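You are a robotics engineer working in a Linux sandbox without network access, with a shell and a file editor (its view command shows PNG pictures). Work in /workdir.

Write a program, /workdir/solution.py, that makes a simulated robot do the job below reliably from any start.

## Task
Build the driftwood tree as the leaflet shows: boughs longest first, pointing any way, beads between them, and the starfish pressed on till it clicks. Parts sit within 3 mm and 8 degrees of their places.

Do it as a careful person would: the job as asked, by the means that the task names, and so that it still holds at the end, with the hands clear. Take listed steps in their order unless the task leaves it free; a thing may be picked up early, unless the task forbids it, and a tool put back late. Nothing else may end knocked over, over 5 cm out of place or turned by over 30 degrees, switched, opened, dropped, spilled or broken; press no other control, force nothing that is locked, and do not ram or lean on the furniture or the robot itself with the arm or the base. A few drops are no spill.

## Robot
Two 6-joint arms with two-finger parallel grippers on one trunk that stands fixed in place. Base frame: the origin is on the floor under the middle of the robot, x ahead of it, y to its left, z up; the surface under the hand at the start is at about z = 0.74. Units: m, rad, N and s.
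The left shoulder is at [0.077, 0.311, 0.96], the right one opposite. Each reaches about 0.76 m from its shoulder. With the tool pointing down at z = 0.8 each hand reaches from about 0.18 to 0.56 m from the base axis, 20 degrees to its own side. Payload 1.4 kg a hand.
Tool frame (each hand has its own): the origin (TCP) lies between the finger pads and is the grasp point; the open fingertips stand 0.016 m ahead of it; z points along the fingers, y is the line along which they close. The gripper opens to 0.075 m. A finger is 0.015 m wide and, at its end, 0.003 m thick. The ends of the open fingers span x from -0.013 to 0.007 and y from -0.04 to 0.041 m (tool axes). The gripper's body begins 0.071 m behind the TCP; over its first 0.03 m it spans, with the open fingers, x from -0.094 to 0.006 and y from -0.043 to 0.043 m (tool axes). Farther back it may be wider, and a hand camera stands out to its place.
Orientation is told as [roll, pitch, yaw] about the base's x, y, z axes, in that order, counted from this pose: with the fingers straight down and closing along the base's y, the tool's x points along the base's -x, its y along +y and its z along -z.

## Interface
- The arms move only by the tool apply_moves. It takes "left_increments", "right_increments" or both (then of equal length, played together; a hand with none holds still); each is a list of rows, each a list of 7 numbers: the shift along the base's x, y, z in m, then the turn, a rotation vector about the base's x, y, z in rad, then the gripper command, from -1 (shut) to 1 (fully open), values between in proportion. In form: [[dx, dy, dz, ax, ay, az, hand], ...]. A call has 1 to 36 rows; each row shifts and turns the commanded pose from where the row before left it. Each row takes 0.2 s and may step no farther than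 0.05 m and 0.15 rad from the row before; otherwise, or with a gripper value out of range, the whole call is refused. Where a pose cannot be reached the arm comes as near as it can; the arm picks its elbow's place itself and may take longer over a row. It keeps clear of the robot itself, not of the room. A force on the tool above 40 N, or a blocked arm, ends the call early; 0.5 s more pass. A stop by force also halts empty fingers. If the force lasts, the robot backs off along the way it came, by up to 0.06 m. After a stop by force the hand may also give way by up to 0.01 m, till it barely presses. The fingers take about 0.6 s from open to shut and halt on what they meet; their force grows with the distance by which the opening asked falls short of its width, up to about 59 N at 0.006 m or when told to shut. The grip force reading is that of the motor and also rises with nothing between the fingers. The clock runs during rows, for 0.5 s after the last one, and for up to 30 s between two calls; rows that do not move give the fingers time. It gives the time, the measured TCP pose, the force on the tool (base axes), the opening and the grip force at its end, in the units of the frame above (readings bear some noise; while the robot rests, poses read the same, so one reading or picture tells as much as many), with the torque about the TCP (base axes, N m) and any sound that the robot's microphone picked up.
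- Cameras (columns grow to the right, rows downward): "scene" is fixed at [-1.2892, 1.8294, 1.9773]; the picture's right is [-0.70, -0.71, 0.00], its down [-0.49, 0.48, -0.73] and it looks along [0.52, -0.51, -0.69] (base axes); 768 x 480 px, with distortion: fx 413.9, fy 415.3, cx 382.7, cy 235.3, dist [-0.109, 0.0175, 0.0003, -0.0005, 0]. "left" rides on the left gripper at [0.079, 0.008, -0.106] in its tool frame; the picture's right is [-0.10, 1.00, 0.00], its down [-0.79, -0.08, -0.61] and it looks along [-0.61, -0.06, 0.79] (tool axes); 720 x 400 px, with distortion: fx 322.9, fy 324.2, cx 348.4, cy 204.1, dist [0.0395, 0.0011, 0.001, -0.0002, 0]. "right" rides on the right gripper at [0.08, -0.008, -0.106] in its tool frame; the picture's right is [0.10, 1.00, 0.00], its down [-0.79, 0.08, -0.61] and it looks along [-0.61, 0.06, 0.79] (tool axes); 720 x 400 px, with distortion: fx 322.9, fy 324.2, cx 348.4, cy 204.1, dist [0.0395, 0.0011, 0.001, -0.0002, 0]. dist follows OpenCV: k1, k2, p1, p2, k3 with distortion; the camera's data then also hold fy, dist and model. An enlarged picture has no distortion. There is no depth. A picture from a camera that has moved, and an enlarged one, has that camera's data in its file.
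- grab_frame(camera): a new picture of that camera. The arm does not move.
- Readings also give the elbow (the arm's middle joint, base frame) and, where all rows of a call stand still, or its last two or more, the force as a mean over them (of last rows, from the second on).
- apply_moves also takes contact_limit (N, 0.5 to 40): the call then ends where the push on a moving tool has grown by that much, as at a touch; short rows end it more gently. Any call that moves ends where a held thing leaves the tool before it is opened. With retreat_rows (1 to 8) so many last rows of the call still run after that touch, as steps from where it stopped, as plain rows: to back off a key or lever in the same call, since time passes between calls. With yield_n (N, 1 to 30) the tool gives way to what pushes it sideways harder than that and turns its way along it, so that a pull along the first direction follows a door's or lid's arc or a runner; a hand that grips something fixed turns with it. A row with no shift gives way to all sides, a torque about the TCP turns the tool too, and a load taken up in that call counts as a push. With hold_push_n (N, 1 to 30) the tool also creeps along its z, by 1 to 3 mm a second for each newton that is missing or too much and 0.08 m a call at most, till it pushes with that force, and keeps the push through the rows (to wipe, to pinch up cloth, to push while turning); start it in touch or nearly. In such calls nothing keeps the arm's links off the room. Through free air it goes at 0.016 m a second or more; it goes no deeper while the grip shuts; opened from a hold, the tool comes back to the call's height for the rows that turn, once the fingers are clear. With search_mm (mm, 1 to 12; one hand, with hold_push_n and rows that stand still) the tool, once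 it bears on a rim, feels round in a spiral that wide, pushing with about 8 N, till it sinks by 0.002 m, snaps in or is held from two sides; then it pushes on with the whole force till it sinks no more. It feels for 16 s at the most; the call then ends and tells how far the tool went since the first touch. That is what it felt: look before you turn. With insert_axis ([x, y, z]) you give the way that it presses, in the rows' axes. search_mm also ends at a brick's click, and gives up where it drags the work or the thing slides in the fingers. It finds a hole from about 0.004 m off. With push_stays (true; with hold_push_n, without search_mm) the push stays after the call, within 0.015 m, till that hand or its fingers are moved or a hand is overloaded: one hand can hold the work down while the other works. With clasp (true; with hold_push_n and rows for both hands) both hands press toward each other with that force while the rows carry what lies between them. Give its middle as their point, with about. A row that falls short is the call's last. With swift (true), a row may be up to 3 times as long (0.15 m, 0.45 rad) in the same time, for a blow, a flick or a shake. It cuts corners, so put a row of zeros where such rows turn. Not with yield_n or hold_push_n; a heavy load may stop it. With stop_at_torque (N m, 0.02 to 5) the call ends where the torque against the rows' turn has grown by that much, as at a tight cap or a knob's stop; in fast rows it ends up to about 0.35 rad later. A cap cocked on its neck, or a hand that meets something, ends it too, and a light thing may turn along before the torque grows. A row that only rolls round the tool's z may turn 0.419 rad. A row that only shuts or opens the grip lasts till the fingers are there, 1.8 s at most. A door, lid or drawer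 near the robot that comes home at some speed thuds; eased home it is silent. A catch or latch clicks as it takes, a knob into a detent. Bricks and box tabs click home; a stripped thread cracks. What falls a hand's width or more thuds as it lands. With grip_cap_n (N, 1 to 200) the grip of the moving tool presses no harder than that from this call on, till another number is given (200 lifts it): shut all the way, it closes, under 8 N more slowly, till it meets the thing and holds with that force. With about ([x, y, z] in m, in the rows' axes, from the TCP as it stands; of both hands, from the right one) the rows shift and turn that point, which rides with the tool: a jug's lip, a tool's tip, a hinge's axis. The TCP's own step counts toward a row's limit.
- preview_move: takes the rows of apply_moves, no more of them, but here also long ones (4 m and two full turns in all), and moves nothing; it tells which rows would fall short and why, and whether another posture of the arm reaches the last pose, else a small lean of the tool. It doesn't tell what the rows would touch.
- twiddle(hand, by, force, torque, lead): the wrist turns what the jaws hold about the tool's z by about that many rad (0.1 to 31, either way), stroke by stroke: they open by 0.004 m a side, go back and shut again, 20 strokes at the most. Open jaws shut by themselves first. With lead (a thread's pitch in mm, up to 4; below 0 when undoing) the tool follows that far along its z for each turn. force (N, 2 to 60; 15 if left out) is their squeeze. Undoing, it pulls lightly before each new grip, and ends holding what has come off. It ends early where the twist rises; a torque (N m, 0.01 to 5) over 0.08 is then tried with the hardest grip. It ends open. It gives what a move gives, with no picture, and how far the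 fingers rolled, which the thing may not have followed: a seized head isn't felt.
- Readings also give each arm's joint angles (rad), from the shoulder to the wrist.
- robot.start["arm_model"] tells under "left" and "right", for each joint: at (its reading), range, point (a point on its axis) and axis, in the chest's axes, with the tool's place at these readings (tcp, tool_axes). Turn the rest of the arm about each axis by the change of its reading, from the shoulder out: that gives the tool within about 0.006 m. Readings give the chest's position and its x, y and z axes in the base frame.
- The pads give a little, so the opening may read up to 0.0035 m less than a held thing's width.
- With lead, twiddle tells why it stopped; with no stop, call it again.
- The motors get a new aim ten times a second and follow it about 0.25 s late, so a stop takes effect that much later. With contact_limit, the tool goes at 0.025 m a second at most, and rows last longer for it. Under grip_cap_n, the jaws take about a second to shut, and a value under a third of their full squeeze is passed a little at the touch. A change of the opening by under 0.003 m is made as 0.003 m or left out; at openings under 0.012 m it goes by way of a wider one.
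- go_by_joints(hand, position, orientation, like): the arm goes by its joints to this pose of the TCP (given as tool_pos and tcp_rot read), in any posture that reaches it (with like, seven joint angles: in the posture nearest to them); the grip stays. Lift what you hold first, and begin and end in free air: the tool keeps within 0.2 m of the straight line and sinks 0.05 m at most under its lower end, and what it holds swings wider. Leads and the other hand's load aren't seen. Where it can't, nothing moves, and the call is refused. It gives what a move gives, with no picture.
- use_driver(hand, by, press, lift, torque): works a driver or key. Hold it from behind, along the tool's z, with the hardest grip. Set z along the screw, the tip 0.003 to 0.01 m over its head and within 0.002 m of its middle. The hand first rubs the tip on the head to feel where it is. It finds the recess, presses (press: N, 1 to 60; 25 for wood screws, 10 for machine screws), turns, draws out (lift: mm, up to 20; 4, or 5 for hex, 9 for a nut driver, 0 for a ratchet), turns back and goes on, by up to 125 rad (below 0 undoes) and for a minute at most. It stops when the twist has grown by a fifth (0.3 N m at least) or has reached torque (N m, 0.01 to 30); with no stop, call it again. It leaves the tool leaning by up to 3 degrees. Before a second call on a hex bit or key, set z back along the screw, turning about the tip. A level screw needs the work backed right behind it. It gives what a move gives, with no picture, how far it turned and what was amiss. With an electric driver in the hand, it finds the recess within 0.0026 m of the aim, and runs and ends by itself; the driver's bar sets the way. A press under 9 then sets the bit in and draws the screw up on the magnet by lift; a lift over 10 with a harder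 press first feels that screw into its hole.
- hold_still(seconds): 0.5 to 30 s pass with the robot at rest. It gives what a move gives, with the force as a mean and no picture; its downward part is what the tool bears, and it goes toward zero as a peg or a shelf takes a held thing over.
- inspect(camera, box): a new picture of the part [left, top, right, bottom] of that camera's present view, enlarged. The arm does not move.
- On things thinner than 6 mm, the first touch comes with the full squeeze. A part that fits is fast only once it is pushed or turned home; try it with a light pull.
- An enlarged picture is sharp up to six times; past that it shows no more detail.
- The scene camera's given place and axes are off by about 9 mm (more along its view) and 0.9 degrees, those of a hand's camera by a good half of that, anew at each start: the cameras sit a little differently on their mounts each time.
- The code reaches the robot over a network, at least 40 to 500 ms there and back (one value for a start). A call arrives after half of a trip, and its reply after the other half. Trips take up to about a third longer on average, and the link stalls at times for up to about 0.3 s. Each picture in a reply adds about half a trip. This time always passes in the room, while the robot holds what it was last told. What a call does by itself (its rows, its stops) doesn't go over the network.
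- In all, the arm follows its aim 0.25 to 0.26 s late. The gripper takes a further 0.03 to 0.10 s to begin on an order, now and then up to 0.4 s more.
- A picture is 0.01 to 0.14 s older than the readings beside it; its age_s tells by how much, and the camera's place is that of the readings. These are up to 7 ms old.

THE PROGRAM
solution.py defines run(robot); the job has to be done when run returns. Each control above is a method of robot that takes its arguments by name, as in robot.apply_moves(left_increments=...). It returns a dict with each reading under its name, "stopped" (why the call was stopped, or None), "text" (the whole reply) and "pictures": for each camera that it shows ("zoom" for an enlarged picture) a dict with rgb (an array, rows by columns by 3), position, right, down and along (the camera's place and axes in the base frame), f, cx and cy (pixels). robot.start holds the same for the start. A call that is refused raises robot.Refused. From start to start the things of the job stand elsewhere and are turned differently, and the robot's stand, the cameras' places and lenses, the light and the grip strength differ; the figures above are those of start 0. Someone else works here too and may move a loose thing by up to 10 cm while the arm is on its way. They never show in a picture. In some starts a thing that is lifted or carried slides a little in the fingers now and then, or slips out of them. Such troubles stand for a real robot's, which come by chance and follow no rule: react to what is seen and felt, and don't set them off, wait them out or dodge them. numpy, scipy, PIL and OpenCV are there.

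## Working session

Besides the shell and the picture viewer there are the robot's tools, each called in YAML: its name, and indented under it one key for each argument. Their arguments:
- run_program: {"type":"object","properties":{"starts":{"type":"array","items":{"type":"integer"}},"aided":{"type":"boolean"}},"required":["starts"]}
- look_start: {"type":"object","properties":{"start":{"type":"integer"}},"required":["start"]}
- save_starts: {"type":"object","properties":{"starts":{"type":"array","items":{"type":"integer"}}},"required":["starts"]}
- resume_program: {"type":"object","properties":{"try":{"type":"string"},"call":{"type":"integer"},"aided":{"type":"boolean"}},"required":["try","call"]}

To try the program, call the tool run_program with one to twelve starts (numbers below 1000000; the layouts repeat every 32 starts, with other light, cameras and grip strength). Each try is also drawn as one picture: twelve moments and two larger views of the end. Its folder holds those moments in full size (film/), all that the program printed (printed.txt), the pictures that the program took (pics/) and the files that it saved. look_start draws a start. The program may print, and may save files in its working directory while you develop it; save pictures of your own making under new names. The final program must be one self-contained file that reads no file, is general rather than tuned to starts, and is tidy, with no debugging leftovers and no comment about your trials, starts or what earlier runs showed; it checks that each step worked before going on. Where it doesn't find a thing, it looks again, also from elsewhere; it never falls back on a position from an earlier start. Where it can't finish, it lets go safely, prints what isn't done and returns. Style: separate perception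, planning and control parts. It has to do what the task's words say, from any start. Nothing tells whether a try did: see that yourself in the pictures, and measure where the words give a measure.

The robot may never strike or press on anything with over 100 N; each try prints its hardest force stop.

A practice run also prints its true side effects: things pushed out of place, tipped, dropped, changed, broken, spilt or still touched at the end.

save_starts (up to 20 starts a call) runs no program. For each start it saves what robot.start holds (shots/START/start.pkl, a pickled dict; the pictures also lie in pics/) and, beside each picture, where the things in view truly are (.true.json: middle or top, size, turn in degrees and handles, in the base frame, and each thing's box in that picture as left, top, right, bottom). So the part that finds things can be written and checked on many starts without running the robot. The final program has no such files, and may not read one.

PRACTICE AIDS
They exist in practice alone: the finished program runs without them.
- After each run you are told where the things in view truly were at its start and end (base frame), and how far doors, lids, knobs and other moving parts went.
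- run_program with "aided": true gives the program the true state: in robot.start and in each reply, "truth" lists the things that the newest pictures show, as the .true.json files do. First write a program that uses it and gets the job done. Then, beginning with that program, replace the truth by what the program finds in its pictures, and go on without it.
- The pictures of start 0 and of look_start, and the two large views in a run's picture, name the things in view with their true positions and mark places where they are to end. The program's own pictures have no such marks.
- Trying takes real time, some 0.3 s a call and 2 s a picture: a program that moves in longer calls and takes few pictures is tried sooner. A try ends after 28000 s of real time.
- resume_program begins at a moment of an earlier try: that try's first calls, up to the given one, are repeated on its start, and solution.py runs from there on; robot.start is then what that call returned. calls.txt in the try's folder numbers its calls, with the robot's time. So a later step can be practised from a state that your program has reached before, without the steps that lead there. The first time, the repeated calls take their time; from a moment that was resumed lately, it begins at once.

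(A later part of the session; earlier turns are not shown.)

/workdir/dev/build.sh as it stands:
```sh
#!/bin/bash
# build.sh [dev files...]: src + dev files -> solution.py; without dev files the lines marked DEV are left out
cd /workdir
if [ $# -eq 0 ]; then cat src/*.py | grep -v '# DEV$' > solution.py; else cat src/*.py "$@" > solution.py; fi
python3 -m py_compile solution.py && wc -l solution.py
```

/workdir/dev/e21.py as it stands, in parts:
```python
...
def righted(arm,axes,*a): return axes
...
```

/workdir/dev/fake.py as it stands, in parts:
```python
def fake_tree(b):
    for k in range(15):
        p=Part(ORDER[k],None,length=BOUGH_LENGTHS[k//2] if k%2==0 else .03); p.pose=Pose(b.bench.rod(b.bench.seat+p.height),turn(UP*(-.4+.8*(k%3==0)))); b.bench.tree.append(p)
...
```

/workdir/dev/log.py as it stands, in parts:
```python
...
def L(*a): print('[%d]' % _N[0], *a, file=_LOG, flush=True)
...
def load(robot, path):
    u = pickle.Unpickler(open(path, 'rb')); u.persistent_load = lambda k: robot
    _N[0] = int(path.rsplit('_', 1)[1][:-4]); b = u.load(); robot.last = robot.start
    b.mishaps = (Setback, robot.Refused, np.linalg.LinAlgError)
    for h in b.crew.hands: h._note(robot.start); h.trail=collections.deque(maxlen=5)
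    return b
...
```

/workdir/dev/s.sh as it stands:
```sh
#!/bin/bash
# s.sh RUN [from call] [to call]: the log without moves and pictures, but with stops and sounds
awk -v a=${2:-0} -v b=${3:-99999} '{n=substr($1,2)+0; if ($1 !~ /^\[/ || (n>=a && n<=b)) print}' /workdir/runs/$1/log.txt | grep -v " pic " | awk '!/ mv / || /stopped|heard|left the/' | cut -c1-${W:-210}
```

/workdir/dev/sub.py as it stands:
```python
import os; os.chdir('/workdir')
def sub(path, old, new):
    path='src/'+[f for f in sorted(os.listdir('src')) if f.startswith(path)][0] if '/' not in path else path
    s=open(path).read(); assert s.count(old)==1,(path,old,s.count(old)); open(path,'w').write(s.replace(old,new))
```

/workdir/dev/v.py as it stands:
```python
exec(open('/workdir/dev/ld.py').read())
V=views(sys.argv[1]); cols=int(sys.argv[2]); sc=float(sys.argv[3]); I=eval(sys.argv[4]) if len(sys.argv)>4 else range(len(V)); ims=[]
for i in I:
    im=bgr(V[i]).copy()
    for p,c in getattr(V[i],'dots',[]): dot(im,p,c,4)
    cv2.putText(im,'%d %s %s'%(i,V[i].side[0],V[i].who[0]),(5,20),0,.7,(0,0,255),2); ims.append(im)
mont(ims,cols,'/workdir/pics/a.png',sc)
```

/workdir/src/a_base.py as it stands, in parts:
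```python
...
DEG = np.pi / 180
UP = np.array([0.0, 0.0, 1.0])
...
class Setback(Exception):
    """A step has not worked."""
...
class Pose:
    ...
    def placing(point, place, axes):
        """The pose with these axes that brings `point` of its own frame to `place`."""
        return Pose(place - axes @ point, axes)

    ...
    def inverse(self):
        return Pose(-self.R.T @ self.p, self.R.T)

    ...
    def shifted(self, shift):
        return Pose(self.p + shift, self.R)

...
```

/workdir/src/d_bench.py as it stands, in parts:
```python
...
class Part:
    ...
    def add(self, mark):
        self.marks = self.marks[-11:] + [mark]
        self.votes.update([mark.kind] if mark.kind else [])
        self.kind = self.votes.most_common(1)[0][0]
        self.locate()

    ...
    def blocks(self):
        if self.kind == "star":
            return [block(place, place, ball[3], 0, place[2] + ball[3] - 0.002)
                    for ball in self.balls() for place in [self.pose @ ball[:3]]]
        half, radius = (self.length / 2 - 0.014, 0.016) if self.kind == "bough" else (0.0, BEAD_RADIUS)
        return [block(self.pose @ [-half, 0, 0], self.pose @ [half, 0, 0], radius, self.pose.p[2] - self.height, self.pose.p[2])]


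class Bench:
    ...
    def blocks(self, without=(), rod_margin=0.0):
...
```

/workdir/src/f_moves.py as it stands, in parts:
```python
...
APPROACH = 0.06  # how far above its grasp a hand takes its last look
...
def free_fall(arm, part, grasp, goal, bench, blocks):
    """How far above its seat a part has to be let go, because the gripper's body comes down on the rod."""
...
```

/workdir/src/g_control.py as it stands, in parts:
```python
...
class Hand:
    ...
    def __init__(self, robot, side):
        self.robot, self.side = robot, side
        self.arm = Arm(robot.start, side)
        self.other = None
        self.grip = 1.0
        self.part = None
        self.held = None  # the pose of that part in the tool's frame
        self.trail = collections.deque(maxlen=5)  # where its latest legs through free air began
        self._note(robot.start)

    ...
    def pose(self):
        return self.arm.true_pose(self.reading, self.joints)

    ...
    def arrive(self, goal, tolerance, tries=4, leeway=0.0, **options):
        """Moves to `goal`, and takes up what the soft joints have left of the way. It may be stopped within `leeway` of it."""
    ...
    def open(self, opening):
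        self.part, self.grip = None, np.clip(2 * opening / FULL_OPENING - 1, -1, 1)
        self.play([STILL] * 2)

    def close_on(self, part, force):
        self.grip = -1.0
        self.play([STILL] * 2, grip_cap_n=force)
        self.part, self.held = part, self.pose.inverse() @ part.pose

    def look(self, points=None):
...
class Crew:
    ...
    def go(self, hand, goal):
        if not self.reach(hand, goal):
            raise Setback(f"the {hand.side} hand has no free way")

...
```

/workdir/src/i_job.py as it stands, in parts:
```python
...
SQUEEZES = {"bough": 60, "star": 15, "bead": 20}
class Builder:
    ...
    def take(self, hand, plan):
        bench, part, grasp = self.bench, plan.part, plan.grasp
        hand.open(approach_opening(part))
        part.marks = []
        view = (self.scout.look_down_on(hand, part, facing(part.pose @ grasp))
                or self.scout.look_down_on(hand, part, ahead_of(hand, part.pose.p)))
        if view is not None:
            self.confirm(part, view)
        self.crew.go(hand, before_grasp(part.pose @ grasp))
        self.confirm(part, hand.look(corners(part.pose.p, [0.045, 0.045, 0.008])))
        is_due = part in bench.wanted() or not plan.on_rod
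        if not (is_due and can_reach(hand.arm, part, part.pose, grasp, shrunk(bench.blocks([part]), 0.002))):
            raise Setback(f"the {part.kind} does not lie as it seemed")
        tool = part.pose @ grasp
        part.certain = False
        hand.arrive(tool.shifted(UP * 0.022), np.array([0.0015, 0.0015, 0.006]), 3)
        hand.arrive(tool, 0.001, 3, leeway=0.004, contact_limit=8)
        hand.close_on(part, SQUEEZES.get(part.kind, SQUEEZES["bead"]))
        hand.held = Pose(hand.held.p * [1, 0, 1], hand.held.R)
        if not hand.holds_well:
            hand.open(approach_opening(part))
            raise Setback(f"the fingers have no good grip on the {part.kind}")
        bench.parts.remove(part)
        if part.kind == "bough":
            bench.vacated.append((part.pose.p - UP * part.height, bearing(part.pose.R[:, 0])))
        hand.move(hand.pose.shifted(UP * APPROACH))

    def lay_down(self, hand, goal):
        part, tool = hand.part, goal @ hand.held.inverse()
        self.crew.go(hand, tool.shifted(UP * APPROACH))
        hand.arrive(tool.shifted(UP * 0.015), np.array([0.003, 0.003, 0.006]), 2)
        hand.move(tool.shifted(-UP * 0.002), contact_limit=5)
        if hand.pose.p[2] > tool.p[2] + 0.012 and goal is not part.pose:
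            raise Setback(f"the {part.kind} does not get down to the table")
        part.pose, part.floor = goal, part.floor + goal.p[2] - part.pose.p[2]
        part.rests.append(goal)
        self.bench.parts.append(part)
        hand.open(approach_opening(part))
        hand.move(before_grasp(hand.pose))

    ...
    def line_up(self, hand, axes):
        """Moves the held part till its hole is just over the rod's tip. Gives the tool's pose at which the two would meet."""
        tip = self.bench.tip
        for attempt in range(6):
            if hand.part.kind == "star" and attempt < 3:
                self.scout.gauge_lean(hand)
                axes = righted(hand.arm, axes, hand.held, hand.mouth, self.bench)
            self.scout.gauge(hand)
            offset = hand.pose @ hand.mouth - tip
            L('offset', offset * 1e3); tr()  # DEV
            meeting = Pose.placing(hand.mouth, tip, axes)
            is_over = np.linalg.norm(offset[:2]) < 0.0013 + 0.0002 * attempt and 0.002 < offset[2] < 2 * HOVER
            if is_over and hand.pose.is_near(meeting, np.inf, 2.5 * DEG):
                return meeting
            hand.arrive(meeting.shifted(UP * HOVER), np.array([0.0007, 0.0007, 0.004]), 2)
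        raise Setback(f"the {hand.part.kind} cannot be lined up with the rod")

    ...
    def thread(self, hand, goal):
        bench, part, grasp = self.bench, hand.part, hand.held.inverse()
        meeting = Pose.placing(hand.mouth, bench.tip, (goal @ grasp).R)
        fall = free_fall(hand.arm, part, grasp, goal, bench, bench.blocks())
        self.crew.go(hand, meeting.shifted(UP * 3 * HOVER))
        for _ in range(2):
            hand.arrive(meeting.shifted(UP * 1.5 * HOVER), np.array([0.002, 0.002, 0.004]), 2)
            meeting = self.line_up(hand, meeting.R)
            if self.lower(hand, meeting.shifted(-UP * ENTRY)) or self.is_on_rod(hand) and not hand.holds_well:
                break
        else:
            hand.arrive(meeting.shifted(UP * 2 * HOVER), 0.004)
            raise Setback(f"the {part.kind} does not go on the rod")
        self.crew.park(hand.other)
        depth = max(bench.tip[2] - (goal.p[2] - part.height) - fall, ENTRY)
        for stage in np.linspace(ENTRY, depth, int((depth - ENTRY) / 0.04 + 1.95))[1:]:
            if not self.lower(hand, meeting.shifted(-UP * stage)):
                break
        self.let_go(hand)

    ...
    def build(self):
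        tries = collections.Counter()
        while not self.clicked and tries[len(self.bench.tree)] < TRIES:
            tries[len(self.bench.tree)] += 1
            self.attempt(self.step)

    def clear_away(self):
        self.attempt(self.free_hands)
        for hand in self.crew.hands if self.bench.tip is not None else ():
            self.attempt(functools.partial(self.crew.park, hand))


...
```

```bash
cd /workdir; grep -n "plan 15\|SETBACK" runs/049_start110/log.txt | cut -c1-160 | head -12; n=$(grep -n "plan 14" runs/049_start110/log.txt | tail -1 | cut -d: -f1); tail -n +$n runs/049_start110/log.txt | awk '/plan 15/{f=1} f' | cut -c1-230 | head -130
```

```text
810:[499] SETBACK the bough is not where it was
858:[533] plan 15 star 0.030 [0.3226 0.0492 0.7575] left False [ 0.007  0.    -0.024]
874:[546] SETBACK the star has slipped out of the left hand
885:[556] plan 15 star 0.030 [0.2607 0.161  0.7478] right False [ 0.0089  0.     -0.0221]
914:[582] plan 15 star 0.030 [0.2582 0.1227 0.749 ] left True [ 0.007  0.    -0.028]
958:[609] SETBACK the star's hole and the rod are not to be seen together
962:[612] SETBACK the left hand was stopped on its way
965:[614] SETBACK the left hand was stopped on its way
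968:[616] SETBACK the left hand was stopped on its way
971:[618] SETBACK the left hand was stopped on its way
974:[620] SETBACK the left hand was stopped on its way
977:[622] SETBACK the left hand was stopped on its way
[533] plan 15 star 0.030 [0.3226 0.0492 0.7575] left False [ 0.007  0.    -0.024]
[534]  mv l 2 _send/open/take/carry_out d [0. 0. 0.] p [0.3601, 0.1589, 1.0452] F [-0.3, 0.0, -0.5] w 0.0618 0.1
[535]  mv l 19 _send/_travel/reach d [ -43.5 -113.7 -213.6] p [0.3181, 0.045, 0.8354] F [-0.1, 0.2, 0.7] w 0.0618 0.1
[536]  pic 141 l look_at/look_down_on/take
[536]   refit 0.67 miss 0.8
[537]  mv l 8 _send/_travel/reach d [10.3 -4.8 -3.9] p [0.3269, 0.0402, 0.8273] F [-0.3, -0.6, 0.9] w 0.0618 0.1
[538]  pic 142 l take/carry_out/step
[538]   refit 0.66 miss 1.1
[539]  mv l 11 _send/arrive d [ 12.1 -11.1 -33.6] p [0.338, 0.0303, 0.796] F [-0.9, 0.3, -0.1] w 0.0618 0.0
[540]  mv l 9 _send/arrive d [  0.9  -1.2 -24.8] p [0.3408, 0.0272, 0.7736] F [0.1, -0.5, 0.4] w 0.0618 0.1
[541]  mv l 4 _send/arrive d [-1.9  1.9 -2.4] p [0.3387, 0.0292, 0.7701] F [0.8, 0.0, 0.1] w 0.0618 0.0
[542]  mv l 3 _send/arrive d [ 0.2 -0.1  1.1] p [0.3389, 0.0296, 0.77] F [-1.0, 1.1, 0.2] w 0.0618 0.1
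[543]  mv l 2 _send/close_on/take/carry_out d [0. 0. 0.] p [0.3364, 0.0293, 0.7703] F [0.1, -0.5, 1.9] w 0.0422 13.5
[544]  mv l 14 _send/take d [ 0.2  0.7 60.1] p [0.336, 0.0324, 0.8257] F [0.0, 0.0, -0.9] w 0.0422 13.8
[545]  mv l 36 _send/_travel/reach d [-65.2 240.1  15.4] p [0.2718, 0.1911, 0.8707] F [-2.4, -0.2, -1.2] w 0.025 0.0 heard: thud stopped in row 30 (left hand): the held thing left the tool; the commanded pose is now the measured o
[546]  mv l 3 _send/_travel/reach d [0. 0. 0.] p [0.2718, 0.1914, 0.8706] F [-1.3, -0.6, 0.4] w 0.0 33.7
[546] SETBACK the star has slipped out of the left hand
[547]  mv l 2 _send/open/let_go/free_hands d [0. 0. 0.] p [0.2717, 0.1912, 0.8706] F [0.0, -0.7, 0.6] w 0.0621 0.1
[548]  mv l 13 _send/withdraw d [-25.3   6.8  43.2] p [0.246, 0.1986, 0.9118] F [0.2, 0.1, -0.4] w 0.0621 0.0
[549]  mv l 16 _send/_travel/reach d [ -6.  -12.3 -35.8] p [0.2404, 0.1856, 0.8782] F [-0.1, 0.9, -0.4] w 0.0621 0.1
[550]  pic 143 l look_at/search/let_go
[551]  mv l 9 _send/_travel/reach d [  1.2 -19.2 -29.7] p [0.241, 0.1666, 0.8478] F [0.3, 0.3, 0.3] w 0.0621 0.1
[552]  pic 144 l look_at/look_down_on/_place_star
[553]  mv l 14 _send/_travel/reach d [ -7.9  44.7 -13.3] p [0.2327, 0.2102, 0.834] F [-0.2, 0.0, 0.1] w 0.0621 0.1
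[554]  pic 145 l look_at/look_down_on/_place_star
[555]  mv l 23 _send/_travel/reach d [ 10.9 -53.8 -11.6] p [0.2452, 0.1568, 0.8236] F [-1.1, -0.1, -0.2] w 0.0621 0.2
[556]  pic 146 l look_at/look_down_on/_place_star
[556] plan 15 star 0.030 [0.2607 0.161  0.7478] right False [ 0.0089  0.     -0.0221]
[557]  mv r 2 _send/open/take/carry_out d [0. 0. 0.] p [0.2808, -0.3748, 1.0227] F [-0.4, 0.2, 0.8] w 0.0621 0.1
[558]  mv l 19 _send/_travel/reach d [ 25.6 232.  206. ] p [0.2713, 0.3895, 1.0288] F [-0.1, -0.7, -1.0] w 0.0621 0.0
[559]  mv r 34 _send/_travel/reach d [ -42.   536.  -163.8] p [0.24, 0.1608, 0.86] F [0.3, -0.8, -0.5] w 0.0621 0.1
[560]  pic 147 r look_at/look_down_on/take
[560]   refit 0.67 miss 0.6
[561]  mv r 10 _send/_travel/reach d [ 22.9  10.1 -34.6] p [0.2605, 0.1705, 0.8217] F [-0.3, 0.9, -0.7] w 0.0621 0.0
[562]  pic 148 r take/carry_out/step
[562]   refit 0.65 miss 2.7
[563]  mv r 11 _send/arrive d [ 14.8  10.9 -33.6] p [0.275, 0.1816, 0.7923] F [0.1, -0.6, 0.7] w 0.0621 0.1
[564]  mv r 10 _send/arrive d [  0.8  -0.5 -26.4] p [0.2773, 0.1828, 0.7677] F [-0.7, -0.6, 0.1] w 0.0621 0.0
[565]  mv r 4 _send/arrive d [-1.5 -1.7 -1.8] p [0.277, 0.183, 0.7676] F [0.5, 0.1, 1.4] w 0.0621 0.0
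[566]  mv r 4 _send/arrive d [-1.2 -1.9 -1.7] p [0.277, 0.1828, 0.7677] F [-1.3, -0.6, 2.5] w 0.0621 0.0
[567]  mv r 2 _send/close_on/take/carry_out d [0. 0. 0.] p [0.2774, 0.1807, 0.7664] F [-1.1, -1.1, 0.8] w 0.0426 14.1
[568]  mv r 14 _send/take d [ 0.7 -1.2 59.6] p [0.2747, 0.1749, 0.8143] F [0.2, -0.7, -0.2] w 0.0426 14.9
[569]  mv r 36 _send/_travel/reach d [-41.2 -39.1  12.6] p [0.2356, 0.1381, 0.8343] F [-2.5, -3.2, -0.2] w 0.0426 14.7
[570]  mv r 4 _send/_travel/reach d [-0.2  0.2  0. ] p [0.2351, 0.139, 0.8339] F [-0.5, 0.5, 0.6] w 0.0426 14.7
[571]  mv r 13 _send/arrive d [ -2.3  -2.1 -51.8] p [0.2318, 0.1366, 0.7837] F [1.3, 0.0, -1.2] w 0.0426 14.8
[572]  mv r 8 _send/lay_down d [  0.8   0.6 -18.5] p [0.233, 0.1382, 0.7673] F [0.6, -0.8, 1.3] w 0.0426 14.3
[573]  mv r 2 _send/open/lay_down/carry_out d [0. 0. 0.] p [0.2298, 0.1329, 0.7691] F [-0.4, -1.0, 2.7] w 0.0624 0.0
[574]  mv r 14 _send/lay_down d [13.9 -8.6 59.4] p [0.2442, 0.1279, 0.8192] F [0.3, 0.4, -0.2] w 0.0624 0.0
[575]  mv r 36 _send/_travel/reach d [  58.2 -476.1  189.4] p [0.3053, -0.3459, 1.011] F [-1.0, 0.9, -1.7] w 0.0624 0.0
[576]  mv r 10 _send/_travel/reach d [-20.5 -27.4  17. ] p [0.2858, -0.374, 1.0284] F [-0.4, 0.4, 0.7] w 0.0624 0.1
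[577]  mv l 25 _send/_travel/reach d [ -24.  -273.6 -207.6] p [0.2462, 0.1153, 0.8226] F [0.1, 1.1, -0.6] w 0.0621 0.0
[578]  pic 149 l look_at/look_down_on/_place_star
[579]  mv l 14 _send/_travel/reach d [-3.5 24.9 -3.7] p [0.2433, 0.1398, 0.8186] F [0.4, -0.7, 0.2] w 0.0621 0.0
[580]  pic 150 l look_at/look_down_on/_place_star
[581]  mv l 15 _send/_travel/reach d [ -6.5 -19.4   2.8] p [0.2355, 0.1219, 0.8202] F [0.1, 0.4, 0.9] w 0.0621 0.1
[582]  pic 151 l look_at/look_down_on/_place_star
[582] plan 15 star 0.030 [0.2582 0.1227 0.749 ] left True [ 0.007  0.    -0.028]
[583]  mv l 2 _send/open/take/carry_out d [0. 0. 0.] p [0.2356, 0.1217, 0.8202] F [0.1, 0.1, -0.2] w 0.0621 0.1
[584]  mv l 9 _send/_travel/reach d [17.5 -4.3  2.5] p [0.2537, 0.1167, 0.8236] F [0.0, 0.7, -0.2] w 0.0621 0.0
[585]  pic 152 l look_at/look_down_on/take
[585]   refit 0.66 miss 1.0
[586]  mv l 12 _send/_travel/reach d [-28.   28.3  -5.4] p [0.2256, 0.1447, 0.819] F [-0.3, 0.2, 0.3] w 0.0621 0.0
[587]  pic 153 l take/carry_out/step
[587]   refit 0.64 miss 1.2
[588]  mv l 12 _send/arrive d [ 11.1  -7.9 -39. ] p [0.236, 0.138, 0.7803] F [-0.7, 0.9, -0.4] w 0.0621 0.1
[589]  mv l 9 _send/arrive d [  0.8  -0.8 -22.6] p [0.2375, 0.1364, 0.7603] F [0.2, 0.8, 2.4] w 0.0621 0.0
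[590]  mv l 4 _send/arrive d [-0.8  0.8 -2.6] p [0.2377, 0.1363, 0.76] F [1.8, -0.4, 5.3] w 0.0621 0.1
[591]  mv l 4 _send/arrive d [-1.   0.9 -2.3] p [0.2379, 0.1363, 0.7597] F [0.4, -0.3, 6.2] w 0.0621 0.0
[592]  mv l 2 _send/close_on/take/carry_out d [0. 0. 0.] p [0.2395, 0.1395, 0.7582] F [1.3, 0.3, 4.8] w 0.0422 14.1
[593]  mv l 14 _send/take d [ 0.1  0.6 60.2] p [0.2351, 0.1405, 0.8094] F [0.0, -1.4, 0.3] w 0.0426 15.7
[594]  mv l 36 _send/_travel/reach d [163.8  54.8 226.4] p [0.3999, 0.1935, 1.0376] F [1.9, -0.4, -0.4] w 0.0426 15.4
[595]  mv l 4 _send/_travel/reach d [ 0.2  1.4 -0.6] p [0.3997, 0.1949, 1.0368] F [-0.3, 0.0, 0.6] w 0.0426 15.2
[596]  mv l 8 _send/arrive d [ -0.6   1.8 -18.2] p [0.3997, 0.197, 1.0193] F [0.6, -0.2, 0.1] w 0.0426 15.7
[597]  pic 154 l gauge_lean/line_up/thread
[597]   lean 0.68 [ -5.3906 -32.2538   0.9261] [30.5244 -5.2628]
[597]    truth ('topper', [0.425, 0.188, 1.031], 71.0, 34)
[598]  mv r 28 _send/_travel/reach d [   9.9  428.7 -108.5] p [0.2954, 0.0532, 0.9215] F [-0.5, -0.4, -0.9] w 0.0624 0.1
[599]  pic 155 r _gauge/gauge/line_up
[599]     score 0.79 / 0.30
[599]     score 0.09 / 0.11
[600]  mv r 24 _send/_travel/reach d [131.2  17.4  61.8] p [0.425, 0.0716, 0.9836] F [-0.3, -0.3, -0.1] w 0.0624 0.0
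[601]  pic 156 r _gauge/gauge/line_up
[601]     score 0.55 / 0.30
[601]     score 0.00 / 0.11
[602]  mv r 15 _send/_travel/reach d [-105.2  -35.9  -62.2] p [0.3211, 0.0344, 0.9189] F [0.1, 1.0, 0.4] w 0.0624 0.0
[603]  pic 157 r _gauge/gauge/line_up
[603]     score 0.76 / 0.30
[603]     score 0.03 / 0.11
[604]  mv r 14 _send/_travel/reach d [84.6 36.3 65.2] p [0.4035, 0.0722, 0.9871] F [-0.5, -1.3, -0.2] w 0.0624 0.2
[605]  pic 158 r _gauge/gauge/line_up
[605]     score 0.74 / 0.30
[605]     score 0.00 / 0.11
[606]  mv r 13 _send/_travel/reach d [-55.2 -50.5 -66.6] p [0.3498, 0.0211, 0.9182] F [1.3, -0.4, 0.2] w 0.0624 0.0
[607]  pic 159 r _gauge/gauge/line_up
[607]     score 0.62 / 0.30
[607]     score 0.00 / 0.11
[608]  mv r 10 _send/_travel/reach d [33.3 38.4 20.9] p [0.3818, 0.0593, 0.9406] F [0.1, -0.2, 0.1] w 0.0624 0.1
[609]  pic 160 r _gauge/gauge/line_up
[609]     score 0.74 / 0.30
[609]     score 0.00 / 0.11
[609] SETBACK the star's hole and the rod are not to be seen together
[610]  mv l 36 _send/_travel/reach d [-158.   -60.6 -178.8] p [0.2413, 0.1359, 0.8407] F [-0.8, 0.5, 0.5] w 0.0426 14.5
[611]  mv l 7 _send/_travel/reach d [ -5.    2.8 -11.9] p [0.2365, 0.1396, 0.828] F [-1.3, -0.6, 0.4] w 0.0426 14.8
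[612]  mv l 12 _send/arrive d [  0.1  -0.9 -45.6] p [0.2373, 0.1381, 0.7938] F [0.9, 0.1, 0.1] w 0.0426 15.3 left hand out of reach, approached as far as the arm can: row 9 (row 9: the arm would meet the robot's body; short by 0.0
[612] SETBACK the left hand was stopped on its way
[613]  mv l 10 _send/_travel/reach d [-0.7  1.1 34. ] p [0.2348, 0.1402, 0.8252] F [-1.0, 0.5, -0.3] w 0.0426 14.8
[614]  mv l 12 _send/arrive d [  1.8  -1.5 -42.8] p [0.2367, 0.1379, 0.7941] F [-0.6, 0.0, 0.7] w 0.0426 15.6 left hand out of reach, approached as far as the arm can: row 9 (row 9: the arm would meet the robot's body; short by 0.
[614] SETBACK the left hand was stopped on its way
[615]  mv l 10 _send/_travel/reach d [-0.1  1.3 33.7] p [0.2357, 0.1407, 0.8248] F [0.8, 0.0, -0.6] w 0.0426 15.3
[616]  mv l 12 _send/arrive d [  0.9  -2.  -42.4] p [0.2382, 0.1377, 0.7941] F [0.6, -0.5, -0.1] w 0.0426 15.1 left hand out of reach, approached as far as the arm can: row 9 (row 9: the arm would meet the robot's body; short by 0
[616] SETBACK the left hand was stopped on its way
[617]  mv l 10 _send/_travel/reach d [-1.7  1.5 33.7] p [0.2356, 0.1405, 0.8242] F [0.2, 0.3, -1.1] w 0.0426 15.0
[618]  mv l 12 _send/arrive d [  1.   -1.8 -41.8] p [0.2366, 0.1377, 0.7927] F [0.3, 0.2, 0.8] w 0.0426 14.7 left hand out of reach, approached as far as the arm can: row 9 (row 9: the arm would meet the robot's body; short by 0.0
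[618] SETBACK the left hand was stopped on its way
[619]  mv l 11 _send/_travel/reach d [-0.   1.5 35.1] p [0.2351, 0.1411, 0.8249] F [0.2, 0.0, -0.4] w 0.0426 15.7
[620]  mv l 12 _send/arrive d [  1.5  -2.4 -42.5] p [0.2369, 0.1382, 0.7935] F [-0.1, -0.3, 0.0] w 0.0426 15.3 left hand out of reach, approached as far as the arm can: row 9 (row 9: the arm would meet the robot's body; short by 0
[620] SETBACK the left hand was stopped on its way
[621]  mv l 10 _send/_travel/reach d [-0.3  1.  34.3] p [0.2352, 0.1402, 0.8256] F [-0.3, 0.4, -0.3] w 0.0426 15.3
[622]  mv l 12 _send/arrive d [  1.4  -1.5 -43.2] p [0.2377, 0.1377, 0.7936] F [0.5, -0.1, 0.9] w 0.0426 14.9 left hand out of reach, approached as far as the arm can: row 9 (row 9: the arm would meet the robot's body; short by 0.
[622] SETBACK the left hand was stopped on its way
[623]  mv l 10 _send/_travel/reach d [-1.1  1.5 34.2] p [0.2346, 0.1405, 0.8252] F [0.1, -0.2, -1.1] w 0.0426 14.8
[624]  mv l 12 _send/arrive d [  2.   -1.8 -42.8] p [0.2382, 0.1373, 0.7937] F [0.2, 0.1, -0.4] w 0.0426 14.4 left hand out of reach, approached as far as the arm can: row 9 (row 9: the arm would meet the robot's body; short by 0.
[624] SETBACK the left hand was stopped on its way
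[625]  mv l 10 _send/_travel/reach d [-1.6  1.9 34.1] p [0.235, 0.1405, 0.8249] F [0.1, 0.5, -1.1] w 0.0426 14.8
[626]  mv l 12 _send/arrive d [  1.6  -1.8 -42.5] p [0.2381, 0.1383, 0.7938] F [0.1, -0.1, 0.3] w 0.0426 14.5 left hand out of reach, approached as far as the arm can: row 9 (row 9: the arm would meet the robot's body; short by 0.
[626] SETBACK the left hand was stopped on its way
[627]  mv l 10 _send/_travel/reach d [-1.5  0.9 34. ] p [0.2354, 0.1406, 0.8254] F [0.0, -0.6, -0.2] w 0.0426 14.8
[628]  mv l 12 _send/arrive d [  1.2  -1.9 -43. ] p [0.237, 0.1377, 0.7932] F [0.2, 0.2, 0.1] w 0.0426 14.7 left hand out of reach, approached as far as the arm can: row 9 (row 9: the arm would meet the robot's body; short by 0.00
[628] SETBACK the left hand was stopped on its way
[629]  mv l 10 _send/_travel/reach d [-0.5  1.5 34.6] p [0.235, 0.1396, 0.8268] F [0.0, -0.2, 0.0] w 0.0426 15.2
```

View /workdir/runs/049_start110/film.png

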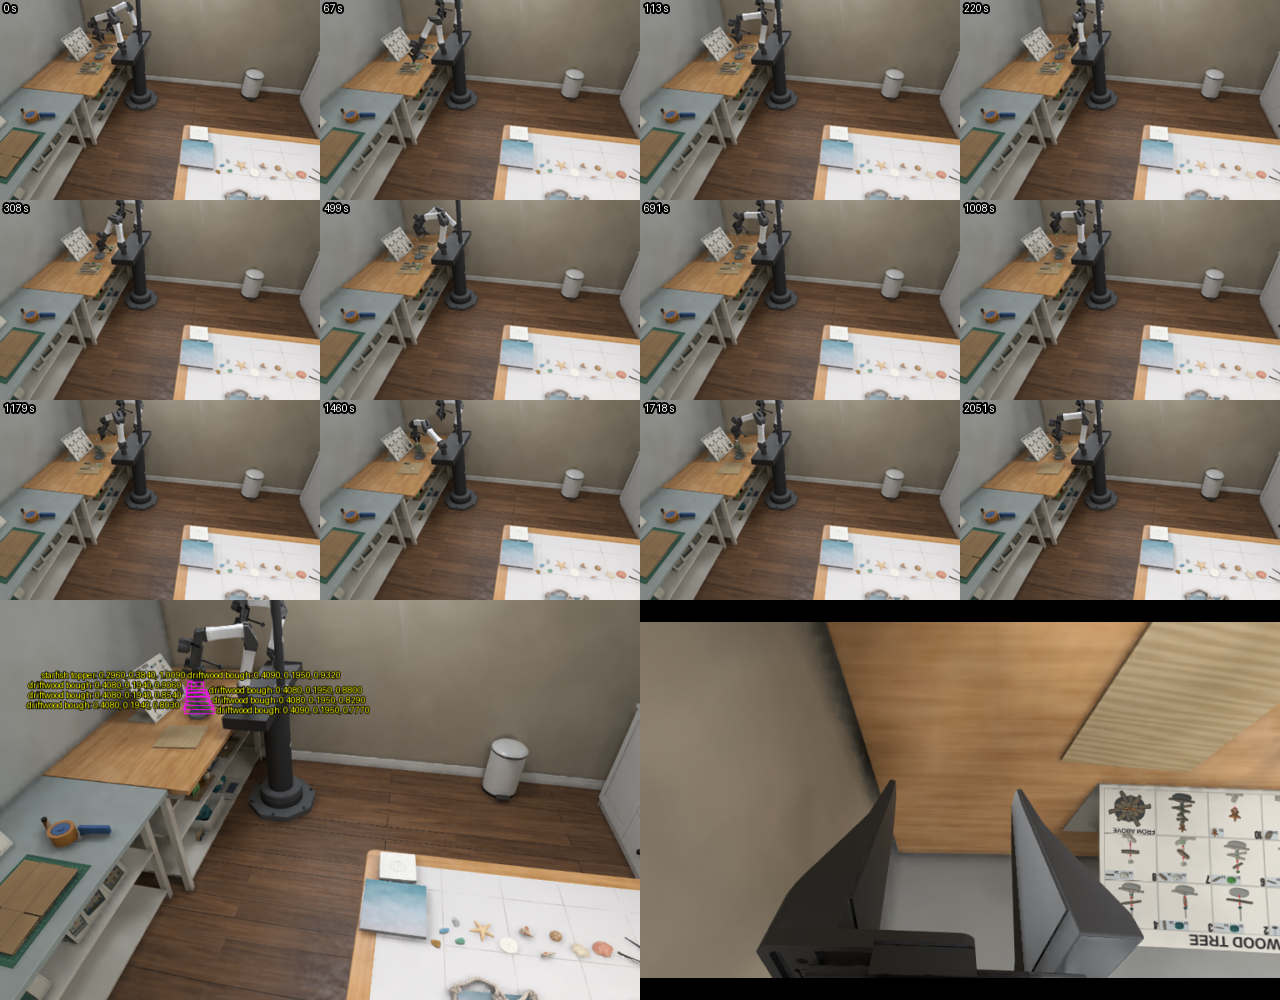

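```bash
cd /workdir; for r in runs/04[3-9]_*; do [ -f $r/log.txt ] && echo "$(basename $r) $(grep -h '  lean ' $r/log.txt | sed -E 's/.*lean ([0-9.]+) \[[^]]*\] \[ *([-0-9.]+) +([-0-9.]+) *\]/\2 \3/' | awk '{printf "(%.0f,%.0f) ", $1, $2}')"; done; python3 dev/v.py 049_start110 3 0.6 "[153,154,155]"; grep -h "_send/close_on" runs/049_start110/log.txt | tail -3 | cut -c1-150
```

```text
043_start37 (1,2) (1,1) 
043_start43 
043_start45 (-1,-1) (-1,-1) (-1,-1) 
043_start47 (1,1) (1,1) 
043_start49 (3,2) (0,-0) (-0,-0) 
043_start50 (3,5) (0,-0) (1,-0) 
043_start67 (-3,-1) (-0,-0) (1,0) 
044_start43 
045_start34 (-5,2) (-0,-1) (-1,-1) 
045_start41 (-1,-6) (-0,-0) 
045_start42 (4,1) (-1,-0) 
045_start43 (0,-2) 
045_start75 (-1,2) (-1,2) 
045_start78 (-0,-1) (-1,-1) 
045_start80 (3,2) (0,0) (0,0) 
045_start83 (1,-0) (0,0) (1,0) 
046_start0 
047_start0 
048_start107 (-0,1) (-0,1) (-0,1) 
048_start112 (3,1) (0,0) (0,0) 
048_start65 (1,2) 
048_start66 (2,3) (0,-0) (0,-0) 
048_start69 (1,3) (-1,-0) 
048_start72 (2,1) 
048_start76 (5,7) (-0,0) (-0,-0) 
048_start77 (-2,-0) 
049_start100 (2,-1) (2,-1) 
049_start103 (0,-0) (-1,-0) 
049_start110 (31,-5) 
049_start34 (3,2) (0,-0) (-0,-0) 
049_start76 (4,5) (-0,-0) 
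049_start97 (0,1) 
[543]  mv l 2 _send/close_on/take/carry_out d [0. 0. 0.] p [0.3364, 0.0293, 0.7703] F [0.1, -0.5, 1.9] w 0.0422 13.5
[567]  mv r 2 _send/close_on/take/carry_out d [0. 0. 0.] p [0.2774, 0.1807, 0.7664] F [-1.1, -1.1, 0.8] w 0.0426 14.1
[592]  mv l 2 _send/close_on/take/carry_out d [0. 0. 0.] p [0.2395, 0.1395, 0.7582] F [1.3, 0.3, 4.8] w 0.0422 14.1
```

View /workdir/pics/a.png

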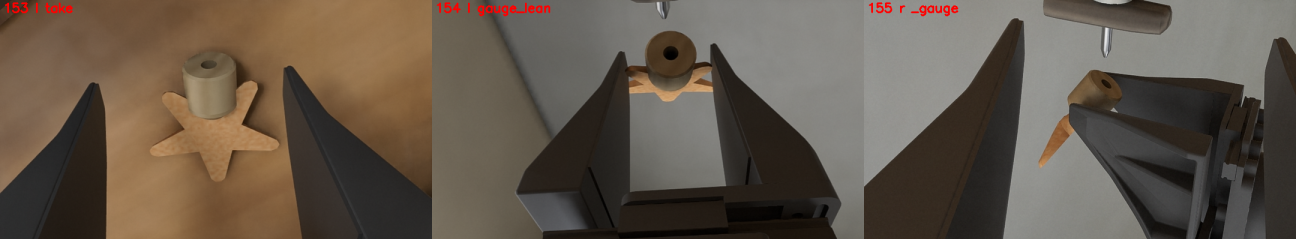

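```bash
cd /workdir; python3 - <<'E'
exec(open('/workdir/dev/sub.py').read())
sub('g_',"""        self.held = None  # the pose of that part in the tool's frame
""","""        self.held = None  # the pose of that part in the tool's frame
        self.grasp = None  # the tool's pose in that part's frame when the fingers had just closed
""")
sub('g_',"""        self.part, self.held = part, self.pose.inverse() @ part.pose
""","""        held = self.pose.inverse() @ part.pose
        self.part, self.held = part, Pose(held.p * [1, 0, 1], held.R)  # the fingers have centred it
        self.grasp = self.held.inverse()
""")
sub('i_',"""        hand.held = Pose(hand.held.p * [1, 0, 1], hand.held.R)
""","")
sub('i_',"""        part, tool = hand.part, goal @ hand.held.inverse()
        self.crew.go(hand, tool.shifted(UP * APPROACH))
        hand.arrive(tool.shifted(UP * 0.015), np.array([0.003, 0.003, 0.006]), 2)
""","""        \"\"\"If the part has turned in the fingers, the table turns it back.\"\"\"
        part, tool = hand.part, goal @ hand.grasp
        self.crew.go(hand, tool.shifted(UP * APPROACH))
        hand.arrive(tool.shifted(UP * 0.015), np.array([0.003, 0.003, 0.006]), 2, leeway=APPROACH, contact_limit=10)
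""")
sub('i_',"""                axes = righted(hand.arm, axes, hand.held, hand.mouth, self.bench)
""","""                axes = righted(hand.arm, axes, hand.held, hand.mouth, self.bench)
                if (axes @ hand.held.R)[2, 2] < np.cos(15 * DEG):
                    raise Setback("the starfish has turned too far in the fingers")
""")
sub('i_',"""        bench, part, grasp = self.bench, hand.part, hand.held.inverse()
        meeting = Pose.placing(hand.mouth, bench.tip, (goal @ grasp).R)
        fall = free_fall(hand.arm, part, grasp, goal, bench, bench.blocks())
""","""        bench, part = self.bench, hand.part
        meeting = Pose.placing(hand.mouth, bench.tip, (goal @ hand.grasp).R)
        fall = free_fall(hand.arm, part, hand.grasp, goal, bench, bench.blocks())
""")
E
cat dev/fake.py; ls dev/e2*.py; cat dev/e21.py | head -60; grep -n "def load" -A22 dev/log.py; ls runs/049_start110/ runs/049_start76
```

```text
def fake_tree(b):
    for k in range(15):
        p=Part(ORDER[k],None,length=BOUGH_LENGTHS[k//2] if k%2==0 else .03); p.pose=Pose(b.bench.rod(b.bench.seat+p.height),turn(UP*(-.4+.8*(k%3==0)))); b.bench.tree.append(p)
def st():
    for t in _V[-1]['truth'] or []:
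        if 'star' in t['name'] or 'stand' in t['name']: L('   truth',t['name'][:5],t['centre'],t['yaw'],t['tilt'])
def pose_s(p): return '%s z%s x%s'%(p.p.round(4),p.R[:,2].round(3),p.R[:,0].round(2))
dev/e2.py
dev/e20.py
dev/e21.py
dev/e22.py
dev/e23.py

def true_star():
    return next((t for t in _V[-1]['truth'] or [] if 'star' in t['name']),None)
def righted(arm,axes,*a): return axes
def held_star_axes(m,g): return g.R
def own(hand):
    g=hand.pose@hand.held; view=hand.look(corners(g.p-UP*.002,[.042]*3)); pose,score=StarFit([view]).near(g); _V[-1]['held']=hand.held
    L(' own %.2f'%score,'turn',(turn_between(g.R,pose.R)@g.R/DEG).round(1),'lean',(pose.R[2,:2]/DEG).round(1),'true',true_star()['tilt'],'shift',(g.local(pose@STAR_GRIP)-STAR_GRIP).round(4)*1e3)
    hand.held=Pose.placing(STAR_GRIP,hand.held@STAR_GRIP,hand.pose.R.T@pose.R)
def dev_run(robot):
    b=load(robot,'/workdir/runs/023_start0/state_66.pkl'); fake_tree(b); bench=b.bench; rnd=np.random.default_rng(1); arms=b.crew.arms; b.surveyed=True; bench.tip_certain=True
    for p in bench.parts: p.failures=[]; p.votes=collections.Counter([p.kind])
    n=0
    while n<5 and len(bench.tree)<16:
        try:
            b.free_hands(); plan=b.choose(); hand=b.crew.hand_of(plan.arm); SQUEEZES['star']=15
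            if plan.on_rod: plan.grasp=Pose(plan.grasp.p+[0,rnd.uniform(-.003,.003)*(n>0),0],plan.grasp.R)
            b.take(hand,plan); w=hand.opening
            if not plan.on_rod: L('== relay',w); b.lay_down(hand,plan.goal); continue
            n+=1; R=(plan.goal@hand.held.inverse()).R
            meeting=Pose.placing(hand.mouth,bench.tip,R); b.crew.go(hand,meeting.shifted(UP*3*HOVER)); hand.arrive(meeting.shifted(UP*2.5*HOVER),np.array([.002,.002,.004]),2)
            own(hand); R=turn(np.cross(R@hand.held.R[:,2],UP))@R; meeting=Pose.placing(hand.mouth,bench.tip,R); hand.arrive(meeting.shifted(UP*1.5*HOVER),np.array([.002,.002,.004]),2); own(hand)
            for k in range(4):
                hand.arrive(meeting.shifted(UP*1.5*HOVER),np.array([.002,.002,.004]),2); meeting=b.line_up(hand,R); o=[]; off=level(rnd.uniform(0,7))*rnd.uniform(0,.001); meeting=meeting.shifted(off); goal=meeting.shifted(-UP*ENTRY); f=level(facing(goal)); g=np.cross(UP,f)
                def note(t):
                    d=meeting.p-hand.pose.p; o.append('| %s %.1f (%.1f %.1f) F %.1f %.1f'%(t,d[2]*1e3,-d@f*1e3,-d@g*1e3,hand.force@f,hand.force[2])); return d[2]>.011
                hand.move(goal,contact_limit=6,pace=GENTLE/2); ok=note('S0')
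                for st in (('S1','S2'),('S2','S1'),('S3','S2'),('S4','S2'))[k]:
                    if ok: break
                    if st=='S1':
                        one=hand.arm.chain(hand.joints+hand.arm.lag_under(hand.joints,-UP))[0]; zero=hand.arm.chain(hand.joints)[0]; d=one.p-zero.p; push=(hand.pose.p-goal.p)[2]/-d[2]
                        step=np.r_[d*push*[1,1,0],turn_between(zero.R,one.R)*push]; o.append('<%.1f %.1f>'%(step[:3]@f*1e3,np.linalg.norm(step[3:])/DEG)); hand.play([step/4]*4+[STILL]); ok=note(st); hand.play([-step/4]*4+[STILL]); ok=note('back')
                    if st=='S2':
                        P=[np.zeros(3)]+[.004*min(1,(i+1)/6)*level(facing(goal)+np.pi+i*np.pi/4) for i in range(17)]+[np.zeros(3)]; hand.play([np.r_[q-p,0,0,0] for p,q in zip(P,P[1:])]+[STILL]); ok=note(st)
                    if st=='S3':
                        hand.play([np.r_[-f*.001,0,0,0]]*4+[STILL]); ok=note(st)
                    if st=='S4':
                        hand.move(goal.shifted(UP*(hand.pose.p-goal.p))); ok=note(st)
                L('==',*o); hand.move(meeting.shifted(UP*2*HOVER))
            hand.arrive(meeting.shifted(UP*3*HOVER),.004); b.crew.park(hand.other); b.lay_down(hand,hand.part.pose)
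        except Setback as e: L('SETBACK',e); n+=.34
44:def load(robot, path):
45-    u = pickle.Unpickler(open(path, 'rb')); u.persistent_load = lambda k: robot
46-    _N[0] = int(path.rsplit('_', 1)[1][:-4]); b = u.load(); robot.last = robot.start
47-    b.mishaps = (Setback, robot.Refused, np.linalg.LinAlgError)
48-    for h in b.crew.hands: h._note(robot.start); h.trail=collections.deque(maxlen=5)
49-    return b
50-def inventory(b):
51-    L('tip', b.bench.tip)
52-    for p in b.bench.parts: L('  ', p.kind, p.pose.p, '%.0f' % (bearing(p.pose.R[:, 0]) / DEG), 'floor %.4f' % p.floor, len(p.marks), '%.3f' % p.length, (np.array(p.reaches) * 2e3).round())
53-_run = globals().get('run')
54-def run(robot):
55-    rec = _Rec(robot); extra = {}
56-    try: (globals().get('dev_run') or _run)(rec)
57-    except Exception: L(traceback.format_exc()); print(traceback.format_exc()[-700:])
58-    st = dict(robot.start); st['pictures'] = {k: {a: (b if a != 'rgb' else np.zeros(b.shape[:2] + (0,))) for a, b in v.items()} for k, v in st.get('pictures', {}).items()}
59-    pickle.dump(dict(start=st, views=_V), open('log.pkl', 'wb')); L('cpu', time.process_time() - _T0)
60-def tr():
61-    T = _V[-1]['truth'] or []
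62-    L('   truth', *[(t['name'].split()[-1], t['centre'], t['yaw'], t['tilt']) for t in T if t['centre'][2] > 0.765 and (t['centre'][2] >= max(u['centre'][2] for u in T if 'stand' not in u['name']) or 'stand' in t['name'] and t['tilt'])])
runs/049_start110/:
calls.txt
film
film.png
log.pkl
log.txt
pics
printed.txt
solution.py
state_64.pkl

runs/049_start76:
calls.txt
film
film.png
log.pkl
log.txt
pics
printed.txt
solution.py
state_66.pkl
```

```bash
cd /workdir; cat > dev/e24.py <<'E'

def dev_run(robot):
    b=load(robot,'/workdir/runs/049_start110/state_64.pkl'); fake_tree(b); bench=b.bench; b.surveyed=True; bench.tip_certain=True
    weak=[3,5,2]; take=b.take
    def weak_take(hand,plan):
        SQUEEZES['star']=weak.pop(0) if plan.on_rod and weak else 15; L('== squeeze',SQUEEZES['star']); take(hand,plan)
    b.take=weak_take
    b.build(); b.clear_away(); print(b.clicked)
E
dev/build.sh dev/fake.py dev/e24.py dev/log.py
```

```text
2295 solution.py
```

resume_program:
  try: "049_start110"
  call: 64
  aided: true

```text
start 110: the program ran to its end; ended at 452 s after 85 calls; force stops 0; side effects: none; picture: runs/050_start110/film.png
truly, at the start (base frame, m): driftwood bough middle [0.425, -0.135, 0.755], turned -4.0 degrees; teal glass bead middle [0.407, 0.375, 0.754], turned -83.0 degrees; driftwood bough middle [0.392, 0.548, 0.755], turned 5.0 degrees; teal glass bead middle [0.356, -0.07, 0.754], turned -96.0 degrees; driftwood bough middle [0.432, 0.436, 0.755], turned 8.0 degrees; teal glass bead middle [0.309, 0.48, 0.754], turned -83.0 degrees; driftwood bough middle [0.473, -0.024, 0.755], turned -4.0 degrees; green glass bead middle [0.352, -0.011, 0.754], turned -96.0 degrees; driftwood bough middle [0.476, -0.082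, 0.755], turned -8.0 degrees; green glass bead middle [0.312, 0.422, 0.754], turned -83.0 degrees; driftwood bough middle [0.453, 0.497, 0.755], turned 8.0 degrees; white glass bead middle [0.364, 0.486, 0.754], turned -83.0 degrees; driftwood bough middle [0.505, 0.031, 0.755], turned -4.0 degrees; white glass bead middle [0.353, 0.384, 0.754], turned 106.0 degrees; driftwood bough middle [0.483, 0.383, 0.755], turned 5.0 degrees; starfish topper middle [0.327, 0.051, 0.755], turned -135.0 degrees
truly, at the end (base frame, m): driftwood bough middle [0.425, -0.135, 0.755], turned -4.0 degrees; teal glass bead middle [0.407, 0.375, 0.754], turned -83.0 degrees; driftwood bough middle [0.392, 0.548, 0.755], turned 5.0 degrees; teal glass bead middle [0.356, -0.07, 0.754], turned -96.0 degrees; driftwood bough middle [0.432, 0.436, 0.755], turned 8.0 degrees; teal glass bead middle [0.309, 0.48, 0.754], turned -83.0 degrees; driftwood bough middle [0.473, -0.024, 0.755], turned -4.0 degrees; green glass bead middle [0.352, -0.011, 0.754], turned -96.0 degrees; driftwood bough middle [0.476, -0.082, 0.755], turned -8.0 degrees; green glass bead middle [0.312, 0.422, 0.754], turned -83.0 degrees; driftwood bough middle [0.453, 0.497, 0.755], turned 8.0 degrees; white glass bead middle [0.364, 0.486, 0.754], turned -83.0 degrees; driftwood bough middle [0.505, 0.031, 0.755], turned -4.0 degrees; white glass bead middle [0.353, 0.384, 0.754], turned 106.0 degrees; driftwood bough middle [0.483, 0.383, 0.755], turned 5.0 degrees; starfish topper middle [0.408, 0.194, 1.003], turned 64.0 degrees
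With 15 parts on the rod: the left hand was stopped on its way.
True
```

```bash
cd /workdir; dev/s.sh 050_start110 | grep -v "score\|gauge \|refit" | cut -c1-250; grep "lay_down\|close_on" runs/050_start110/log.txt | cut -c1-150
```

```text
[70] plan 15 star 0.030 [0.3229 0.0486 0.7566] left False [ 0.007  0.    -0.024]
[70] == squeeze 15
[94] plan 15 star 0.030 [0.2557 0.3294 0.7484] left True [ 0.0085  0.     -0.028 ]
[94] == squeeze 3
[102]  mv l 9 _send/arrive d [ -0.1   0.5 -23. ] p [0.2448, 0.355, 0.7669] F [0.1, 0.3, 0.9] w 0.0624 0.0 stopped in row 9 (left hand): the force on the tool changed by as much as was asked; the commanded pose 
[102] SETBACK the left hand was stopped on its way
[109] plan 15 star 0.030 [0.2553 0.3296 0.7493] left True [ 0.0081  0.     -0.028 ]
[109] == squeeze 5
[117]  mv l 9 _send/arrive d [  0.1   0.8 -21.9] p [0.2443, 0.3553, 0.7668] F [-0.5, -0.5, 0.3] w 0.0624 0.1 stopped in row 9 (left hand): the force on the tool changed by as much as was asked; the commanded po
[123]   lean 0.69 [-1.388  -1.5715 -4.0173] [ 1.1318 -1.3997]
[123]    truth ('topper', [0.411, 0.194, 1.04], 66.0, 2)
[127] offset [ 2.2723 -0.0258 18.8017]
[127]    truth ('topper', [0.411, 0.194, 1.039], 66.0, 2)
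[130]   lean 0.70 [ 0.0031 -0.517   0.336 ] [ 1.8858 -1.0627]
[130]    truth ('topper', [0.408, 0.192, 1.031], 65.0, 2)
[133] offset [ 0.0896 -0.4982 11.4733]
[133]    truth ('topper', [0.408, 0.193, 1.031], 65.0, 2)
[134] lower [ 1.135  -0.2738  5.5432]
[139]   upright 0.73 [-3.736   0.4177 -5.2513] 0.999918788768929 164.71366577537367
[145]  mv l 21 _send/_bear_down/press/press_star d [ 5.  -1.9 28.1] p [0.4227, 0.1893, 1.0346] F [-0.1, -0.3, 1.0] w 0.0256 0.0 heard: snap
[145] press 20 True True
[149] cpu 20.446304301999998
[80]  mv l 2 _send/close_on/take/weak_take d [0. 0. 0.] p [0.34, 0.0285, 0.7699] F [0.2, 0.5, 1.2] w 0.0422 13.9
[85]  mv l 8 _send/lay_down d [ -0.9  -0.5 -17. ] p [0.243, 0.3584, 0.7599] F [0.4, 0.6, -0.4] w 0.0422 13.4
[86]  mv l 2 _send/open/lay_down/carry_out d [0. 0. 0.] p [0.2426, 0.3582, 0.7596] F [0.8, 0.0, 1.0] w 0.0624 0.0
[87]  mv l 14 _send/lay_down d [  7.8 -13.9  60.4] p [0.2475, 0.3454, 0.8168] F [-1.1, 0.1, 0.0] w 0.0624 0.0
[118]  mv l 2 _send/close_on/take/weak_take d [0. 0. 0.] p [0.2445, 0.3551, 0.7668] F [0.1, 0.6, 0.5] w 0.0426 6.6
```

```bash
cd /workdir; python3 - <<'E'
import json,glob,numpy as np
for s in range(20):
    T={}
    for f in glob.glob(f'shots/{s}/pics/*.true.json'):
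        d=json.load(open(f)); d=d if isinstance(d,list) else d.get('things',d)
        for t in d: T[t['name']]=t
    b=[t for n,t in T.items() if 'board' in n]; st=[t for n,t in T.items() if 'stand' in n]
    print(s,[(t['name'][:1],t.get('centre'),t.get('size'),t.get('yaw')) for t in b],[t.get('centre') for t in st])
E
```

```text
0 [] []
1 [] []
2 [] []
3 [] []
4 [] []
5 [] []
6 [] []
7 [] []
8 [] []
9 [] []
10 [] []
11 [] []
12 [] []
13 [] []
14 [] []
15 [] []
16 [] []
17 [] []
18 [] []
19 [] []
```

```bash
cd /workdir; python3 - <<'E'
import pickle,glob,numpy as np
seen=set()
for r in sorted(glob.glob('runs/04[3589]_*/log.pkl')):
    s=int(r.split('start')[1].split('/')[0])
    if s%32 in seen: continue
    V=pickle.load(open(r,'rb'))['views']; T={}
    for v in V:
        for t in v.get('truth') or []:
            if 'board' in t['name'] or 'stand' in t['name']: T[t['name']]=t
    if len(T)>=2:
        seen.add(s%32); print(s,[(n[:6],t['centre'],t['size'],t['yaw']) for n,t in T.items()])
E
```

```text
Traceback (most recent call last):
  File "<stdin>", line 6, in <module>
ModuleNotFoundError: No module named 'sol'
```

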